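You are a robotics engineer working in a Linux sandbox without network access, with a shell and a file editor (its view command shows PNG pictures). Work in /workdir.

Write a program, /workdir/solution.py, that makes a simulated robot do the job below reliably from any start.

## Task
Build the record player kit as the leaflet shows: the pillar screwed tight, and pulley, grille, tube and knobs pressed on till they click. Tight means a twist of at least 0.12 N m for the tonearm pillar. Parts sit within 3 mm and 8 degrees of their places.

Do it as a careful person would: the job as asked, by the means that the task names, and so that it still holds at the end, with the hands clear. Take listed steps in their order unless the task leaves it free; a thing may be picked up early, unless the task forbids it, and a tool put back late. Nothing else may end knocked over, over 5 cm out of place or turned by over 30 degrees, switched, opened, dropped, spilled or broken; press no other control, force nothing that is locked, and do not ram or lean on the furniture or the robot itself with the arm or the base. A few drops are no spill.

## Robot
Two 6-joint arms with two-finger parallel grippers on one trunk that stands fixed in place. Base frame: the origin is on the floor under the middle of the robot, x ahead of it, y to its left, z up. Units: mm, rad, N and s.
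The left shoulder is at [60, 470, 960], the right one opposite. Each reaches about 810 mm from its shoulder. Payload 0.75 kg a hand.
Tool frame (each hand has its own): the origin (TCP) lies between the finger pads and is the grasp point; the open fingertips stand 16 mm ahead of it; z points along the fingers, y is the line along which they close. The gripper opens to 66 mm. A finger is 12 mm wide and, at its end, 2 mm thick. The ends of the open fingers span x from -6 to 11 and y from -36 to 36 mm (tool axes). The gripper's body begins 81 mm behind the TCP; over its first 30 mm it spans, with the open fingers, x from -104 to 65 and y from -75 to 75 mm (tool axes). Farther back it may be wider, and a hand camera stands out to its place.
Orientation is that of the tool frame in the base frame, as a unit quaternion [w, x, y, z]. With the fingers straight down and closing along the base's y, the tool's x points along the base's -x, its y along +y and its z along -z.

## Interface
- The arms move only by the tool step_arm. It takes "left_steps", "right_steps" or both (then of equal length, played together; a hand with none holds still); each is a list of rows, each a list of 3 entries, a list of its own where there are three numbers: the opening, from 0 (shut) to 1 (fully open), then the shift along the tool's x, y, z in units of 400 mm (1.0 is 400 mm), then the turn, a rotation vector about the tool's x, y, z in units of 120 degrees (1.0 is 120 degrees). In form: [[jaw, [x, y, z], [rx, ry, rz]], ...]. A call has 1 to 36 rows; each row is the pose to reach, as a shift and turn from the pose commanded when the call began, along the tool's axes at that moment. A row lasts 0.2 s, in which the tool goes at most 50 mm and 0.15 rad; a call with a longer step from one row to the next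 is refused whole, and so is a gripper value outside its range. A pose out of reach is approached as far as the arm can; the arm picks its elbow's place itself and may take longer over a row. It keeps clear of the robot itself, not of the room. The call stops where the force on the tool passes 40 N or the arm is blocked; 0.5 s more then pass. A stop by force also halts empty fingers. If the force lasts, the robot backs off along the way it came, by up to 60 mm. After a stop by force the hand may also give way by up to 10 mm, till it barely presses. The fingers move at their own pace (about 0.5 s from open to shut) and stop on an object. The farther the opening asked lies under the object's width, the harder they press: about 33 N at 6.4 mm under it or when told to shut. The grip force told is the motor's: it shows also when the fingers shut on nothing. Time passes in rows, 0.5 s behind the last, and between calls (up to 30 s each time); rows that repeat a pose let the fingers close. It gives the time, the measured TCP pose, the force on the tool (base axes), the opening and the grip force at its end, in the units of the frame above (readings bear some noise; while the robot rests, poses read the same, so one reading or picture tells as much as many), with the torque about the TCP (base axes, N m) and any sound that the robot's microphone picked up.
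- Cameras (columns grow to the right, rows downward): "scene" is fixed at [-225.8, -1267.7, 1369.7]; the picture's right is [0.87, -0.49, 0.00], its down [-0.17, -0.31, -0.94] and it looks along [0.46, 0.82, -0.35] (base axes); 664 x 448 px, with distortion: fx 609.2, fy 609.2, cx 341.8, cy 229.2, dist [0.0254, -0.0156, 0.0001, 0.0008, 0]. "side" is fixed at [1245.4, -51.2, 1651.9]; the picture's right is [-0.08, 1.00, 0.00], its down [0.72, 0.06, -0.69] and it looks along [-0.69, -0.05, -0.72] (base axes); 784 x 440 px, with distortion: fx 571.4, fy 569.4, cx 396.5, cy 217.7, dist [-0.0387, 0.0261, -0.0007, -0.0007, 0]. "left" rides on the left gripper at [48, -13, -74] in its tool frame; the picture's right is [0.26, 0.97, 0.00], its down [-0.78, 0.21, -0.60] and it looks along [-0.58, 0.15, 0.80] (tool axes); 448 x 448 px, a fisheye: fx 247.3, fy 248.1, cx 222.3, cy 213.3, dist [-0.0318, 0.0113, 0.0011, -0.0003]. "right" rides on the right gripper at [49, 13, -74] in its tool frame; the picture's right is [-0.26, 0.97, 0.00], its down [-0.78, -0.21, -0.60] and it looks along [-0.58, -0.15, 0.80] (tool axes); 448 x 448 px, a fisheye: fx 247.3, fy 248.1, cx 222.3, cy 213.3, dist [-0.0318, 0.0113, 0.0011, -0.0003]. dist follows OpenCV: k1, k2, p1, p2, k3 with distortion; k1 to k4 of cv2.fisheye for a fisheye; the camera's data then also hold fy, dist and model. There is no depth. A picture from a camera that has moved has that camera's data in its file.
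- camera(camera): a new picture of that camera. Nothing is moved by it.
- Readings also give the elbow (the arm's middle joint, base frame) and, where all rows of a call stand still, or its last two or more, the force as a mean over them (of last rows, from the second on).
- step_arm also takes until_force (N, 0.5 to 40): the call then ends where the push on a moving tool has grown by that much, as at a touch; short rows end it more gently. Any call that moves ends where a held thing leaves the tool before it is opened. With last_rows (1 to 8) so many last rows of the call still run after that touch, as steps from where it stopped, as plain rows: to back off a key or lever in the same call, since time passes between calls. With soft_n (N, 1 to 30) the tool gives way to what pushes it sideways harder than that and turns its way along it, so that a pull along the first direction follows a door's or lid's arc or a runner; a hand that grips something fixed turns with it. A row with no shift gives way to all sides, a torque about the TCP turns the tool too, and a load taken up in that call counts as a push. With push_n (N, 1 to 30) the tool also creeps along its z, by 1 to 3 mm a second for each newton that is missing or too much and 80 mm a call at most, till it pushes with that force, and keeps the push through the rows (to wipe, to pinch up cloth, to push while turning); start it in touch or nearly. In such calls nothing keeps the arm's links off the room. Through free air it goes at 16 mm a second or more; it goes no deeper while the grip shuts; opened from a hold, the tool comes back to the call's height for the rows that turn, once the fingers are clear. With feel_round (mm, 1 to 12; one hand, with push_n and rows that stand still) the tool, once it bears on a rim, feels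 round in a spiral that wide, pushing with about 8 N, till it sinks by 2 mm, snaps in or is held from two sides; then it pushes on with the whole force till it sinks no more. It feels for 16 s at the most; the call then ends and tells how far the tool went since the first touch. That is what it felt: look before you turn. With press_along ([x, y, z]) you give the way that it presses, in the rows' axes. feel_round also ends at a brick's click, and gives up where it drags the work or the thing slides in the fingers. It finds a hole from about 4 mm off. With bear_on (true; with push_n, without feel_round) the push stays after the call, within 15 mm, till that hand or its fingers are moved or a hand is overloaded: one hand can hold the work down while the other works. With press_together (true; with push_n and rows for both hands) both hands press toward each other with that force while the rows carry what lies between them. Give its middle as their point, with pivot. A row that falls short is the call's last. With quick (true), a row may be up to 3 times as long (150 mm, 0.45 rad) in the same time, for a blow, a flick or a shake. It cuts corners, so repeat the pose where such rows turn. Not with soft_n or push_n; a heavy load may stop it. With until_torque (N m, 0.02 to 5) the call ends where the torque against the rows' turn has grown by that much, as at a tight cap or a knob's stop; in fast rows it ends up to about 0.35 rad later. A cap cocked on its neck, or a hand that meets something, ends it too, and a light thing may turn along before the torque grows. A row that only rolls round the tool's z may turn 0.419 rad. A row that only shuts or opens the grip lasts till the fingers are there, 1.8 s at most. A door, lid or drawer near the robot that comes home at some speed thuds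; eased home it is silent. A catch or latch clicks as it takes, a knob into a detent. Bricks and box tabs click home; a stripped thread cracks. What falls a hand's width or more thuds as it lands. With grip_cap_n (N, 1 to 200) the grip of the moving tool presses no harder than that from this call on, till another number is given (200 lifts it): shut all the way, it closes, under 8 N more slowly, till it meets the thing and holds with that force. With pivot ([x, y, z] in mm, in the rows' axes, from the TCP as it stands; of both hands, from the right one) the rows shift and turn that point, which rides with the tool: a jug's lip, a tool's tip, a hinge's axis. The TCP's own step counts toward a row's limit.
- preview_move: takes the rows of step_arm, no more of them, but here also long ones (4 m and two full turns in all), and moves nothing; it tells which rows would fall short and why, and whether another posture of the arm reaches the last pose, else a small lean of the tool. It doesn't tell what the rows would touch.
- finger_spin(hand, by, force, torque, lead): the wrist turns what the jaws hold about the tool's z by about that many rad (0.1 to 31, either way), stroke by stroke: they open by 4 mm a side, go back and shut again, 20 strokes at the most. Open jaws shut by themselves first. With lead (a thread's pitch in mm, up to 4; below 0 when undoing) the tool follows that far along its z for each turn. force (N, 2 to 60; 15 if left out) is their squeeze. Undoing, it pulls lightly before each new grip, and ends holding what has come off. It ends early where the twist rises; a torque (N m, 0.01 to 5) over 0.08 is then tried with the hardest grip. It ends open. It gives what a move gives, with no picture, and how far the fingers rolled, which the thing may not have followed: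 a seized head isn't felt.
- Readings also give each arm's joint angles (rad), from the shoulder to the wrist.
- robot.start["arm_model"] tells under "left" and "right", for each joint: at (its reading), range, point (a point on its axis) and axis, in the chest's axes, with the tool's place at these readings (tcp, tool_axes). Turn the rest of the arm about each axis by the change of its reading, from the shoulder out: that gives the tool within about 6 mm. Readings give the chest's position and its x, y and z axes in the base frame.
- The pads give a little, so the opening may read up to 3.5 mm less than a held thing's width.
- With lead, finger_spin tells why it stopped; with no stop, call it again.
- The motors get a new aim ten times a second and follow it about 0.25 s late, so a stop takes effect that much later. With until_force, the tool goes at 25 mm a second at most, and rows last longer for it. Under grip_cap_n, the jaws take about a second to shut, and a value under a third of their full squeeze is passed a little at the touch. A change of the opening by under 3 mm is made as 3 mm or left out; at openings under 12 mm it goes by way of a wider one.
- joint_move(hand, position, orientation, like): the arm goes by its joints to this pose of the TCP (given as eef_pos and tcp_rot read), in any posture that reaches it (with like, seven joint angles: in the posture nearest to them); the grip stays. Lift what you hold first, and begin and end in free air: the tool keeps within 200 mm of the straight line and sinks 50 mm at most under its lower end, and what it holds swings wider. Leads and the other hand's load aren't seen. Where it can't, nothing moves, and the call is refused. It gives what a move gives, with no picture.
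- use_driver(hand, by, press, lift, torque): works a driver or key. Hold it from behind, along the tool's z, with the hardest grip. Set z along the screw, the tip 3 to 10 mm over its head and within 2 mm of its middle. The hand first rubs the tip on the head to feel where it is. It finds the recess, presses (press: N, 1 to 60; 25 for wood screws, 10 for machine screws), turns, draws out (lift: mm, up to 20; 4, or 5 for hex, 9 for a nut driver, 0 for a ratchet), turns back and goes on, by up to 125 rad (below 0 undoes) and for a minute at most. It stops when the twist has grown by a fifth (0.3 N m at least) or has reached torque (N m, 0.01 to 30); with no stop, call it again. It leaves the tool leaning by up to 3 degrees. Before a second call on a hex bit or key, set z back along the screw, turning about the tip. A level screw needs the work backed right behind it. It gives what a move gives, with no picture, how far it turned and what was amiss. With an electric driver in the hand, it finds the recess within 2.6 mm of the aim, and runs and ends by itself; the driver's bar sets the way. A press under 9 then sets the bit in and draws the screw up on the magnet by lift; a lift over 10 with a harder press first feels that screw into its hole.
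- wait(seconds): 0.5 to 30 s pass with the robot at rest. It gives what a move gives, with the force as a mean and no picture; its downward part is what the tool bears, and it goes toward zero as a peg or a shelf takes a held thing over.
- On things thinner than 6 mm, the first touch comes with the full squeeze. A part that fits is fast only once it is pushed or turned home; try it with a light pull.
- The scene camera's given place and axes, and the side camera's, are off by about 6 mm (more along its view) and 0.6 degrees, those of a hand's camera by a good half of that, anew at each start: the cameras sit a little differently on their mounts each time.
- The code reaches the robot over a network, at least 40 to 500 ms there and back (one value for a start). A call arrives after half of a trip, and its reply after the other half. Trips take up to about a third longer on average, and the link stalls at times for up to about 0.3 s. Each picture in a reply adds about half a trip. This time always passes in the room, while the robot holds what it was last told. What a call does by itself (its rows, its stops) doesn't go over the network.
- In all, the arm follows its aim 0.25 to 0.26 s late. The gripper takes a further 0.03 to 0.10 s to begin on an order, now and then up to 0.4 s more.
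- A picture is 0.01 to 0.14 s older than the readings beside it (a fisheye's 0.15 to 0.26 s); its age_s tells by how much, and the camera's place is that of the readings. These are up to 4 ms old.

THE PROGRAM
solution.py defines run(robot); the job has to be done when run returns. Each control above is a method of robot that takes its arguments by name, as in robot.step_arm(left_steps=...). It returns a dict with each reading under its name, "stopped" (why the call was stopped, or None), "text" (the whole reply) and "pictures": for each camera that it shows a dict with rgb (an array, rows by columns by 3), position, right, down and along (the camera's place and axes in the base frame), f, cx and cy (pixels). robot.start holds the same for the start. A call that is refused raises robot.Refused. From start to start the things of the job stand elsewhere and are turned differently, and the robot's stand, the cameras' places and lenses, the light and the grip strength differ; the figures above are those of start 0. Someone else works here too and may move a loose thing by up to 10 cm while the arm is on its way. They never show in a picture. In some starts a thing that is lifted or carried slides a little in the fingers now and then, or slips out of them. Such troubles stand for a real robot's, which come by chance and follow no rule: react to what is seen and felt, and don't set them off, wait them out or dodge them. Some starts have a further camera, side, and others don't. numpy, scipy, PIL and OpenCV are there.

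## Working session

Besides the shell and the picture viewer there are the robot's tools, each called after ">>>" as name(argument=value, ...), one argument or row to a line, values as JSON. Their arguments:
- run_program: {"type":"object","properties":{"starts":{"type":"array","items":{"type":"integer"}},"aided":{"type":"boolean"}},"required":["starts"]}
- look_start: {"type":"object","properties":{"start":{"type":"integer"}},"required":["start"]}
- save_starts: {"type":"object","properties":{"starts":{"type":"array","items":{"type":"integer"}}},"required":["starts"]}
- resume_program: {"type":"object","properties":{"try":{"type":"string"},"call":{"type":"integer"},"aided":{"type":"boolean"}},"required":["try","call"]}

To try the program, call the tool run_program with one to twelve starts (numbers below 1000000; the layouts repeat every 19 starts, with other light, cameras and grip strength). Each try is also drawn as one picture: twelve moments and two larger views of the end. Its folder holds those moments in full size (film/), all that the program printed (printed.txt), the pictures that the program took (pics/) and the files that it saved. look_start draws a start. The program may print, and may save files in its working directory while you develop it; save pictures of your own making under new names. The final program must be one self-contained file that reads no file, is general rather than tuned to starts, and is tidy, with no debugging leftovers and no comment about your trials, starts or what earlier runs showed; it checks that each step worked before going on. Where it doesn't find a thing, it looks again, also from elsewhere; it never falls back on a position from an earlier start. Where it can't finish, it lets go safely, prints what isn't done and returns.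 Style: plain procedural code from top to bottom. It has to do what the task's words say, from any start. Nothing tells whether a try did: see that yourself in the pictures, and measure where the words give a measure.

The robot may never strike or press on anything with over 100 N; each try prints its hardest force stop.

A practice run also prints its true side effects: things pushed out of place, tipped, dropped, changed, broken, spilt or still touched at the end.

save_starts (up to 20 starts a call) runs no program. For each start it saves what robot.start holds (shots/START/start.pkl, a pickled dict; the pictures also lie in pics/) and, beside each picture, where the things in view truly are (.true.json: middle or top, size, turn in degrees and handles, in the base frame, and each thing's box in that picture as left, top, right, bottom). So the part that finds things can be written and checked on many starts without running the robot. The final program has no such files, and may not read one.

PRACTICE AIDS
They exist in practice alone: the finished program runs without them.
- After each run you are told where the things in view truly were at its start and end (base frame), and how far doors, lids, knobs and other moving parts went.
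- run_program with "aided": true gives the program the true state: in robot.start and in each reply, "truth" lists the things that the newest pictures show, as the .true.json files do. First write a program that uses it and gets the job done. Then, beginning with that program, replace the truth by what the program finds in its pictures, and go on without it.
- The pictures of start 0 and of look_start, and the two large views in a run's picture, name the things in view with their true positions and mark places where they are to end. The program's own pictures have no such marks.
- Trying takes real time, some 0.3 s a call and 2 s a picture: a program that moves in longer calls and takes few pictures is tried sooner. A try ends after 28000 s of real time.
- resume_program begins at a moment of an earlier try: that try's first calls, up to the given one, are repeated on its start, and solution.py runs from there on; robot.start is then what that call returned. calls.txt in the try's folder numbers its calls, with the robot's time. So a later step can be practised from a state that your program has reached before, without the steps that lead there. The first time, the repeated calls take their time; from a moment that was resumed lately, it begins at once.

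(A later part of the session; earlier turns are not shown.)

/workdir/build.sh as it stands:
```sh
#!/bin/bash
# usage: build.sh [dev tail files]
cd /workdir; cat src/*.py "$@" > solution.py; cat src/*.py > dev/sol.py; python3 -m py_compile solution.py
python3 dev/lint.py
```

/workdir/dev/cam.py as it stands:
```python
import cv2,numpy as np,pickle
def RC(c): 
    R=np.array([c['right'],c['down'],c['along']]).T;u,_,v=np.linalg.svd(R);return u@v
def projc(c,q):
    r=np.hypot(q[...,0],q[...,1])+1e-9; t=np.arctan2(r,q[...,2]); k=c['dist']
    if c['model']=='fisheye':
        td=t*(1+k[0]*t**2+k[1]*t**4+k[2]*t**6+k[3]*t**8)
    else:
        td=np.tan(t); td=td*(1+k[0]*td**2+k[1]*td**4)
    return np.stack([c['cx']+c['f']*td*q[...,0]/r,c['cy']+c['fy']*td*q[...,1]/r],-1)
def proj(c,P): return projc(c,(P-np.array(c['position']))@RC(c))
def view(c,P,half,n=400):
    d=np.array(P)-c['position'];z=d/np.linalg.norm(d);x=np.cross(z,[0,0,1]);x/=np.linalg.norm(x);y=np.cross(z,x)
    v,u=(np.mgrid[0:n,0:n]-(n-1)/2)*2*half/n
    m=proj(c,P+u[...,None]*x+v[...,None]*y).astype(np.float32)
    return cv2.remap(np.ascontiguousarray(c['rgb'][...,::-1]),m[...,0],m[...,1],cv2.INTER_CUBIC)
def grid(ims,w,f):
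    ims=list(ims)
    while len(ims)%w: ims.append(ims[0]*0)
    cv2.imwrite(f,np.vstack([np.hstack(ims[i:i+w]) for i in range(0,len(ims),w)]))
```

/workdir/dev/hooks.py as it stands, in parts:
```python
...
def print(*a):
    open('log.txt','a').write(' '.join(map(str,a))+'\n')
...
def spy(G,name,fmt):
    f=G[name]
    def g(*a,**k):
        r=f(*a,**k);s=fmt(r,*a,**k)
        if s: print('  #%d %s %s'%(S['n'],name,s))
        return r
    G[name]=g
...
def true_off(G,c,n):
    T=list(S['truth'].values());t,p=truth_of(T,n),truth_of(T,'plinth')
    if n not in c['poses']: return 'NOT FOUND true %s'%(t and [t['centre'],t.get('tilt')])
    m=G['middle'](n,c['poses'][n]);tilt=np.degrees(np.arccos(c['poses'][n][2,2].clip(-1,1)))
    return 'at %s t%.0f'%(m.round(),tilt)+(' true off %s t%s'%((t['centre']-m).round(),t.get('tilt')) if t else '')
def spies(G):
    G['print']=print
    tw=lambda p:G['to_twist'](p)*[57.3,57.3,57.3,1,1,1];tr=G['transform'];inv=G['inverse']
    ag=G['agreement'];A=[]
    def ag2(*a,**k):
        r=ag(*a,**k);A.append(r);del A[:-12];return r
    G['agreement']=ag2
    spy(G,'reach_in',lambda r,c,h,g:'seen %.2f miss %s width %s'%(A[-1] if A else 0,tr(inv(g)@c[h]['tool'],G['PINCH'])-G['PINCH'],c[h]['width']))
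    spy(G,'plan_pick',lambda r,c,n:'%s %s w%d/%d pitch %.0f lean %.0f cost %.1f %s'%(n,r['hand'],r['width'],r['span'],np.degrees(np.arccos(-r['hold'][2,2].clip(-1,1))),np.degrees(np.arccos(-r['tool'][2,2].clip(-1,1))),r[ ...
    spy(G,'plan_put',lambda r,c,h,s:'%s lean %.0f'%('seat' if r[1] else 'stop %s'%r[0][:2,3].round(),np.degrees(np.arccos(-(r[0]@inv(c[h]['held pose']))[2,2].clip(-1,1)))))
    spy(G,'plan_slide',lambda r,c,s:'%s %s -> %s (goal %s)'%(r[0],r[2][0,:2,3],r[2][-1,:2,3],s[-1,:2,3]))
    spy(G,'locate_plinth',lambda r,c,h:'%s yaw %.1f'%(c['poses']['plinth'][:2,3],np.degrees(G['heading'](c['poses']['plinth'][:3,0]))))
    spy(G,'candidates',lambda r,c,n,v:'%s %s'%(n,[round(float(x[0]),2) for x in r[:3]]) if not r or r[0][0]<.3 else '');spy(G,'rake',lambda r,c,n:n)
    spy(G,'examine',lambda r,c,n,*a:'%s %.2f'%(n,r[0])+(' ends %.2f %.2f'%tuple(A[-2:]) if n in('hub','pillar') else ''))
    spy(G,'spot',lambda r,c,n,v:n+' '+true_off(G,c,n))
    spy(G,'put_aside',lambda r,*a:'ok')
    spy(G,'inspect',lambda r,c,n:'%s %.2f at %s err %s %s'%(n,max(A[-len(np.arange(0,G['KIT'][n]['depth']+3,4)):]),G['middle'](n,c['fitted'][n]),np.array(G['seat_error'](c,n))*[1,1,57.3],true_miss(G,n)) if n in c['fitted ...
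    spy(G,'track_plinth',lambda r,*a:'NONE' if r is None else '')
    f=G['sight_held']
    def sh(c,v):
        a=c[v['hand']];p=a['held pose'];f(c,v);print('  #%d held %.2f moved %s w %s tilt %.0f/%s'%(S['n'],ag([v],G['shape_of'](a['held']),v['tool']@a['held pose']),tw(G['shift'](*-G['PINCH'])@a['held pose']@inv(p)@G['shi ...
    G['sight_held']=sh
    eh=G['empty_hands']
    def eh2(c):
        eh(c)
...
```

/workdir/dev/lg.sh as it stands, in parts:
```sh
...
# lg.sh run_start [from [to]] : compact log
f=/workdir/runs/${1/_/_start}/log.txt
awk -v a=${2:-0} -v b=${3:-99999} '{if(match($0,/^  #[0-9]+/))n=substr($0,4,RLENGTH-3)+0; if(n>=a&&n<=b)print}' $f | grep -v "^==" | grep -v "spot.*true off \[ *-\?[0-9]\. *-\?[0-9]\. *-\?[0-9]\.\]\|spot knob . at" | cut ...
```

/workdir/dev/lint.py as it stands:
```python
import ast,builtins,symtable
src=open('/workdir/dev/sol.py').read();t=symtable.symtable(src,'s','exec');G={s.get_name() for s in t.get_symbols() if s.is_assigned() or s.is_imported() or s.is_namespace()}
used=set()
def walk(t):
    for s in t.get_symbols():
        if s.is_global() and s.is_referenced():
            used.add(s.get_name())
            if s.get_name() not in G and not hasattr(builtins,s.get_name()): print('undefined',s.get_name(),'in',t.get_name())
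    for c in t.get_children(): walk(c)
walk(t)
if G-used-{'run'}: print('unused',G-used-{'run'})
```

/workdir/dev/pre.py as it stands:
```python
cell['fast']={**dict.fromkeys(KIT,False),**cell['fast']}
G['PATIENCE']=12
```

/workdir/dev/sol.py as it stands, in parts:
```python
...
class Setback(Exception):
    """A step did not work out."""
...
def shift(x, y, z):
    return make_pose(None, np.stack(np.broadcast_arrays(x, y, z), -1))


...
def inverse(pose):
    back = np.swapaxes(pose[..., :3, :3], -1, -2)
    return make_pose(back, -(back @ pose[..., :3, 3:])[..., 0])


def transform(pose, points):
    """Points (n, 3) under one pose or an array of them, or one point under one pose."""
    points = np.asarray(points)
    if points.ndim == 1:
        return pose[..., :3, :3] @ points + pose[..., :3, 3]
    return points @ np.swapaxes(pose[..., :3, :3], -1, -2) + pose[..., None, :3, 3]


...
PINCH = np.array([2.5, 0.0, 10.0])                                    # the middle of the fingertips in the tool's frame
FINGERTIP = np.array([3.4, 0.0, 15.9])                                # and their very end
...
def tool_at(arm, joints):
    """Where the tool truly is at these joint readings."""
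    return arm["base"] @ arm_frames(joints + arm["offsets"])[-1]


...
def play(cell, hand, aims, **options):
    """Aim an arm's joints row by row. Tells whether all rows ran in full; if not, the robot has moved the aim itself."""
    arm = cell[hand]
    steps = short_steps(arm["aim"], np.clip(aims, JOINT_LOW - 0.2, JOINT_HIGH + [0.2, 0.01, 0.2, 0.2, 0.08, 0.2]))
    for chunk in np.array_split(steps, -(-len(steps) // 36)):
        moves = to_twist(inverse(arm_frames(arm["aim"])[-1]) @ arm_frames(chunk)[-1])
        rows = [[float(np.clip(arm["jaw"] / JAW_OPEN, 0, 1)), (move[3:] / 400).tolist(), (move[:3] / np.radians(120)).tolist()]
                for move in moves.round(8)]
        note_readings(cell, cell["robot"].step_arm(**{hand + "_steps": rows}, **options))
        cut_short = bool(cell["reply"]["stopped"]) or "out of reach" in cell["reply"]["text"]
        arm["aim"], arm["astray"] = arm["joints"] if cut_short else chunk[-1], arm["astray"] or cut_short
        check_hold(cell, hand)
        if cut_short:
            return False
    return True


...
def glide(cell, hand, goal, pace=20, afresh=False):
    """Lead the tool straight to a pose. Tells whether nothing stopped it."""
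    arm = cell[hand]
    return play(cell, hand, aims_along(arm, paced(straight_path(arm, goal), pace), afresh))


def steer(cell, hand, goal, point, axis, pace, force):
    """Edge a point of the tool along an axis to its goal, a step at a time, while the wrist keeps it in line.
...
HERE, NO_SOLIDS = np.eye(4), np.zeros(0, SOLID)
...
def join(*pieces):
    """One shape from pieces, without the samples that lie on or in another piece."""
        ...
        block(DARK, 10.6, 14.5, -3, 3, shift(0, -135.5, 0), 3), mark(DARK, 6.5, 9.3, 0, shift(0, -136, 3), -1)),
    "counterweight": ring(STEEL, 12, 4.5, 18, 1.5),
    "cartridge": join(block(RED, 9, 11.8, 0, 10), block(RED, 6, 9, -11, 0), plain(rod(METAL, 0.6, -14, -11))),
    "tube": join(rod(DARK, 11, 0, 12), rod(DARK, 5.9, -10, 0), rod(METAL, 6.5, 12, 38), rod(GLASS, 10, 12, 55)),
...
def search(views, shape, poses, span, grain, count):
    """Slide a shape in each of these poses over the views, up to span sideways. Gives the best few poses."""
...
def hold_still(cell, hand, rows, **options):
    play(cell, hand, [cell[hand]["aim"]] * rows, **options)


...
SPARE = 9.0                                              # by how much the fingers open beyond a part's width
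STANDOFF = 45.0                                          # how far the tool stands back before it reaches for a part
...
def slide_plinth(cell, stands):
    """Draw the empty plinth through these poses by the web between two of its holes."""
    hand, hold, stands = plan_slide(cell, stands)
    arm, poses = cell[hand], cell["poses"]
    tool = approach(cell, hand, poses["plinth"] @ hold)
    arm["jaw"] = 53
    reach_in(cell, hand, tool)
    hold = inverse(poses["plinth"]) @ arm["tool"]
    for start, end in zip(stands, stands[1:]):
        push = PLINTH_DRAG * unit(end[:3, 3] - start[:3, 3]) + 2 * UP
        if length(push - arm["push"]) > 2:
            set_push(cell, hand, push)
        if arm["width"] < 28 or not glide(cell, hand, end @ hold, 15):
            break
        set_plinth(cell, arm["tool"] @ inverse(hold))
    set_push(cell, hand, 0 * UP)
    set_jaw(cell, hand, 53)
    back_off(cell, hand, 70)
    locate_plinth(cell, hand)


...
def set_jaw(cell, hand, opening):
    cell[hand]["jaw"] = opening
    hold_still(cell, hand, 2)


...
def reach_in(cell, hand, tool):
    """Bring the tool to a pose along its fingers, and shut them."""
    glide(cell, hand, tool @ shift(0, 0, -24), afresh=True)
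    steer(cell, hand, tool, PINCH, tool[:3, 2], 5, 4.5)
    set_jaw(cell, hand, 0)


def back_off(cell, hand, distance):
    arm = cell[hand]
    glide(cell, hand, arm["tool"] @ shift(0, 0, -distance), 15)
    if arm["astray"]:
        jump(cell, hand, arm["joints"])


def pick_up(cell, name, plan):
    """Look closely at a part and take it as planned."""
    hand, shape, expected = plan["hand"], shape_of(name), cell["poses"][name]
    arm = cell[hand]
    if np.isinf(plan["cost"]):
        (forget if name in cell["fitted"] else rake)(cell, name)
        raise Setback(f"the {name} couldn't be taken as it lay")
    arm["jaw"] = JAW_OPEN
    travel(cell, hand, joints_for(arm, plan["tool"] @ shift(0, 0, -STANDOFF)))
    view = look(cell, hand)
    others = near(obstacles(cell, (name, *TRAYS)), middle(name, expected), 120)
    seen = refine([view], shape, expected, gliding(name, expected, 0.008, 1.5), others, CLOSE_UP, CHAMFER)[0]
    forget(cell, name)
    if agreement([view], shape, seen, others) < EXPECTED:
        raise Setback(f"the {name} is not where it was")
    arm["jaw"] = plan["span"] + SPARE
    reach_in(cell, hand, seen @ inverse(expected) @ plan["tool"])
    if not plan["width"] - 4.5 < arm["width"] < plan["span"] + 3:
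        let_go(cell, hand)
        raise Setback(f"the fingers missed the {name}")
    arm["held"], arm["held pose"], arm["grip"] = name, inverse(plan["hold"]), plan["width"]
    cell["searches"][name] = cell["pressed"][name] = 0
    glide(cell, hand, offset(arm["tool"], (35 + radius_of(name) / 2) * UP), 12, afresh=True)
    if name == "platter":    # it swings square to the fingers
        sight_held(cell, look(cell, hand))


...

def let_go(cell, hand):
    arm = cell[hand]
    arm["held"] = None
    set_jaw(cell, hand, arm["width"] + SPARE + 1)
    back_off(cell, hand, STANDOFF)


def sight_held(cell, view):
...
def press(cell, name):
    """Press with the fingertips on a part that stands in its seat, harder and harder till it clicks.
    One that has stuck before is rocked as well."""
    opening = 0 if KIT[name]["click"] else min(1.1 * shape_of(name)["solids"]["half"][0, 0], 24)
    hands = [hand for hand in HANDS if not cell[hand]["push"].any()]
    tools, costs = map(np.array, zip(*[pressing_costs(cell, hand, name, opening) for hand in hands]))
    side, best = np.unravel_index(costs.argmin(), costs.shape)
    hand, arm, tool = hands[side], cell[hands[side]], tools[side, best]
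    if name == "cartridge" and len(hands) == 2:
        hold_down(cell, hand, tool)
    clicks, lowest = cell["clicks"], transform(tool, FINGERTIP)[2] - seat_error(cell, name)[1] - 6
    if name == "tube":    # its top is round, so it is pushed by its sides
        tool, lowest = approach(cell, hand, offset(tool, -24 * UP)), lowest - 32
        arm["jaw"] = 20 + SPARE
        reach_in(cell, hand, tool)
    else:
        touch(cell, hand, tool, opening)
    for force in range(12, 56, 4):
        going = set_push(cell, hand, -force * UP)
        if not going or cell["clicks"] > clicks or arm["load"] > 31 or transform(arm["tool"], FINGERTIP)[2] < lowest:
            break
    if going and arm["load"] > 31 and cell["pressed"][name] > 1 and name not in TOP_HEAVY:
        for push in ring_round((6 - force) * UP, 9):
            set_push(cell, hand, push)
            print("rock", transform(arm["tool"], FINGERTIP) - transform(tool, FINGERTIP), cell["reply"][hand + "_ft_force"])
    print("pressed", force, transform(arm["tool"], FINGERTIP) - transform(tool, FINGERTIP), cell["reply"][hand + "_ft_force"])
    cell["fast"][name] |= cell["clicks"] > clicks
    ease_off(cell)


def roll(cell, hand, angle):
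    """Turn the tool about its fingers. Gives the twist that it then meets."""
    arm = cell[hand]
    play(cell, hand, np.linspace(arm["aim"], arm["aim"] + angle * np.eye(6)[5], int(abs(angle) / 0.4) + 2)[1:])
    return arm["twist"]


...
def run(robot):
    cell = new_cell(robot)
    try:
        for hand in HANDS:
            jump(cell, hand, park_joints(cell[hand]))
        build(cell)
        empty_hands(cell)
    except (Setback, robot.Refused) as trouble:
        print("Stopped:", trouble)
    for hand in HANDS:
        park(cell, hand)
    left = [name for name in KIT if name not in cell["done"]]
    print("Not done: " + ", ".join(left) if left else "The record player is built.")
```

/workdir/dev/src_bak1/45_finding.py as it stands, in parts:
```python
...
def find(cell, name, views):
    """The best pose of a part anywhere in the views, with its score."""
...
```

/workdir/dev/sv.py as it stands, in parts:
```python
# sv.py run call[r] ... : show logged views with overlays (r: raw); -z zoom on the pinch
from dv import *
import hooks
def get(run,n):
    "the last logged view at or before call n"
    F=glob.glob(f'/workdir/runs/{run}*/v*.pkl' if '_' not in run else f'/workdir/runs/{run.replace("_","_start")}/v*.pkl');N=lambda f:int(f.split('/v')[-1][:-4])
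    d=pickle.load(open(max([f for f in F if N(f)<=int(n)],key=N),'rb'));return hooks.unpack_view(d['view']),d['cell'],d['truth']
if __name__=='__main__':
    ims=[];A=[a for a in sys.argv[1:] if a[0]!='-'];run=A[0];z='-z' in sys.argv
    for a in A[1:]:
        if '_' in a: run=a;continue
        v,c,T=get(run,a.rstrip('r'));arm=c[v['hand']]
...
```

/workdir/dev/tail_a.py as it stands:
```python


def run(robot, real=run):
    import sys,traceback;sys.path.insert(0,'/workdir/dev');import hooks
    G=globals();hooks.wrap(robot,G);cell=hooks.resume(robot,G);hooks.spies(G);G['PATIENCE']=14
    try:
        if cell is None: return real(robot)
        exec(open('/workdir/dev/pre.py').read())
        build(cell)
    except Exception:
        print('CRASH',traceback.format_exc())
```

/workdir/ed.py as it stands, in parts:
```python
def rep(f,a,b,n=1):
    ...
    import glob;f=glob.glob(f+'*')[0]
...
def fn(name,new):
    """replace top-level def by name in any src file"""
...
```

```bash
cd /workdir/dev; export OMP_NUM_THREADS=1; cat > tr.py <<'E'
# tr.py run from to : fingertip trace in the plinth's frame
from dv import *
from sv import get
import json
run,a,b=sys.argv[1],int(sys.argv[2]),int(sys.argv[3]);v,c,T=get(run,b);P=inverse(c['poses']['plinth']) if len(sys.argv)<5 else HERE
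np.set_printoptions(precision=1)
W={int(l.split()[0][1:]):l.split()[-1] for l in open(f'../runs/{run.replace("_","_start")}/trace.txt')}
for l in open(f'../runs/{run.replace("_","_start")}/raw.txt'):
    r=json.loads(l)
    if a<=r[0]<=b:
        t=tool_at(c[r[1]],np.array(r[4]));print(r[0],r[1][0],transform(P@t,FINGERTIP),'lean %.0f y %.0f'%(np.degrees(np.arccos(-t[2,2])),np.degrees(np.arcsin(t[2,1]))),r[6],W[r[0]])
E
python3 tr.py 038_1908 1249 1264; rm -f ../v/a.png; python3 sv.py 038_1908 1253 1268r
```

```text
1251 r [108.2   5.   79.1] lean 7 y 7 [-4.0, -4.6, -0.3] 66.0
1252 r [108.1   5.1  78.9] lean 7 y 7 [-3.7, -5.3, -0.6] 66.0
1254 r [112.3   4.2  57. ] lean 7 y 7 [0.1, 0.5, 2.0] 29.0
1255 r [111.8   4.6  52.3] lean 7 y 7 [-0.8, 0.5, 1.5] 29.0
1256 r [111.6   5.4  47.5] lean 8 y 8 [-0.1, 0.8, 2.7] 29.0
1257 r [111.3   5.4  42.3] lean 7 y 7 [0.3, 0.6, 1.7] 29.0
1258 r [111.2   5.7  37.6] lean 7 y 7 [0.4, -0.6, 2.3] 29.0
1259 r [111.2   5.7  32.4] lean 7 y 7 [-0.4, 0.2, 2.4] 29.0
1260 r [111.1   6.2  31.6] lean 7 y 7 [0.6, 1.1, 1.3] 0.0
1261 r [116.    3.2  23.6] lean 6 y 6 [0.8, 0.3, 1.7] 0.0
1262 r [122.3  -0.3  13.1] lean 5 y 5 [-0.1, 0.1, 0.5] 0.0
1263 r [122.9  -0.4  12.9] lean 5 y 5 [-1.1, -0.8, 0.4] 0.0
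1264 r [122.3  -0.9  13. ] lean 5 y 5 [-0.6, -0.1, -0.6] 9.9
```

View /workdir/v/a.png

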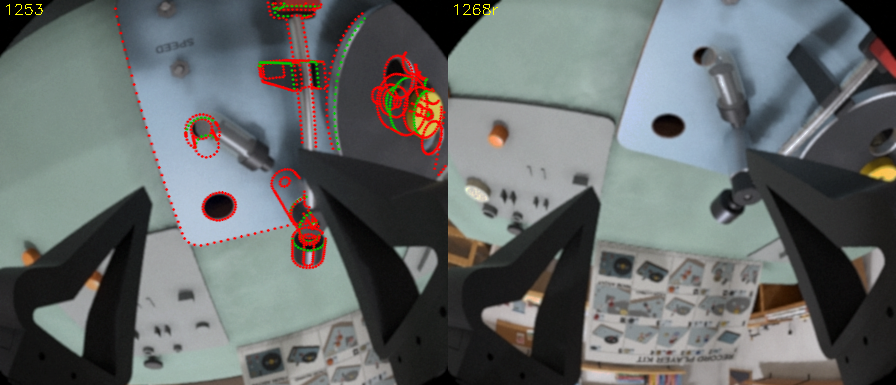

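```bash
cd /workdir && python3 - <<'E'
from ed import *
fn('reach_in','''
def grasp(cell, hand, tool, name, width, span):
    """Bring the tool to a pose along its fingers, and shut them on a thing that is from width to span wide."""
    arm = cell[hand]
    arm["jaw"] = span + SPARE
    glide(cell, hand, tool @ shift(0, 0, -24), afresh=True)
    steer(cell, hand, tool, PINCH, tool[:3, 2], 5, 4.5)
    set_jaw(cell, hand, 0)
    if not width - 4.5 < arm["width"] < span + 5.5:
        let_go(cell, hand)
        raise Setback(f"the fingers missed the {name}")
''')
rep('70','''    arm["jaw"] = 53
    reach_in(cell, hand, tool)
''','''    grasp(cell, hand, tool, "plinth", 36, 44)
''')
rep('70','''    arm["jaw"] = plan["span"] + SPARE
    reach_in(cell, hand, seen @ inverse(expected) @ plan["tool"])
    if not plan["width"] - 4.5 < arm["width"] < plan["span"] + 3:
        let_go(cell, hand)
        raise Setback(f"the fingers missed the {name}")
''','''    grasp(cell, hand, seen @ inverse(expected) @ plan["tool"], name, plan["width"], plan["span"])
''')
rep('70','''        arm["jaw"] = 20 + SPARE
        reach_in(cell, hand, tool)
''','''        grasp(cell, hand, tool, name, 20, 20)
''')
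rep('70','''        reach_in(cell, hand, tool)
        roll(cell, hand, 4.7)''','''        grasp(cell, hand, tool, name, width, width)
        roll(cell, hand, 4.7)''')
fn('let_go','''
def let_go(cell, hand):
    arm = cell[hand]
    arm["held"], arm["jaw"] = None, arm["width"] + SPARE + 1
    hold_still(cell, hand, 2, grip_cap_n=200)
    back_off(cell, hand, STANDOFF)
''')
rep('/workdir/dev/hooks.py',"spy(G,'reach_in',lambda r,c,h,g:","spy(G,'grasp',lambda r,c,h,g,*a:")
E
grep -n "reach_in" src/*.py; ./build.sh dev/tail_a.py; echo > dev/pre.py
cat > dev/sum.py <<'E'
# sum.py run [starts]: anomalies only
import sys,glob,re,numpy as np
NOM={'motor':(-105,-36,1),'bush':(-55,0,-3),'pulley':(-105,-36,17),'idler':(-92,-17,18),'hub':(-55,0,20),'platter':(-55,0,32),'adapter':(-55,0,42),'rest':(55,-28,22),'pillar':(55,62,24),'tonearm':(55,9,52),'counterweight':(55,89,52),'cartridge':(55,-74,53),'tube':(112,5,24),'speaker':(112,72,-2),'grille':(112,72,8)}
for d in sorted(glob.glob(f'/workdir/runs/{sys.argv[1]}_start*')):
    s=d.split('start')[1]
    if sys.argv[2:] and s not in sys.argv[2:]: continue
    L=open(d+'/log.txt').read().split('\n');o=[];last={};n=0;picks={};ins={}
    for l in L:
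        m=re.match(r'  #(\d+) (.*)',l)
        if m: n,l=int(m[1]),m[2]
        l=re.sub(r' +',' ',l).replace('[ ','[').replace('. ',' ').replace('.]',']')
        m=re.match(r'inspect (knob \d|\w+) .*?(?:TRUE \[(.*)\] tilt (\d+))?$',l)
        if m:
            ins[m[1]]=ins.get(m[1],0)+1
            if m[2]: last[m[1]]=(np.array(m[2].split(),float)-NOM[m[1]],int(m[3]))
        m=re.match(r'plan_pick (knob \d|\w+)',l)
        if m: picks[m[1]]=picks.get(m[1],0)+1
        if l.startswith('Setback'): o.append('%d:%s'%(n,l[13:70]))
        elif 'NOT SEEN' in l or 'NOT FOUND' in l: o.append('%d:%s'%(n,l.split('TRUE')[0].split('true')[0].strip()))
        elif l.startswith('spot') and re.search(r'off \[.*\d\d.*\]',l): o.append('%d:%s'%(n,re.sub(r' at \[.*?\]','',l)))
        elif 'limit' in l or 'blocked' in l: o.append('%d:FORCESTOP'%n)
        elif 'out of reach' in l: o.append('%d:reach'%n)
        elif 'heard' in l and not re.search('heard: (snap|click)$',l): o.append('%d:%s'%(n,l[l.find('heard'):][:30]))
        elif l.startswith(('Not done','The record','Stopped','CRASH')): o.append(l[:40])
    ck=[l for l in L if l.startswith('==')]
    print(s,'L%d'%(int(s)%19),ck[-1][3:] if ck else '','|','; '.join(o),'| picks',{k:v for k,v in picks.items() if v>1+(k in('pillar','tube'))},'| off',{k:(v.round().tolist(),t) for k,(v,t) in last.items() if np.linalg.norm(v)>2.5 or (t>4 and k!='counterweight')})
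E
python3 dev/sum.py 038; rm -rf runs/00[1-6]_* runs/01[3-9]_*
```

```text
1908 L8 platter: call 1663, clock 2379, cpu 40, real 878 | 1274:inspect tube NOT SEEN; 1283:inspect tube NOT SEEN | picks {} | off {}
```

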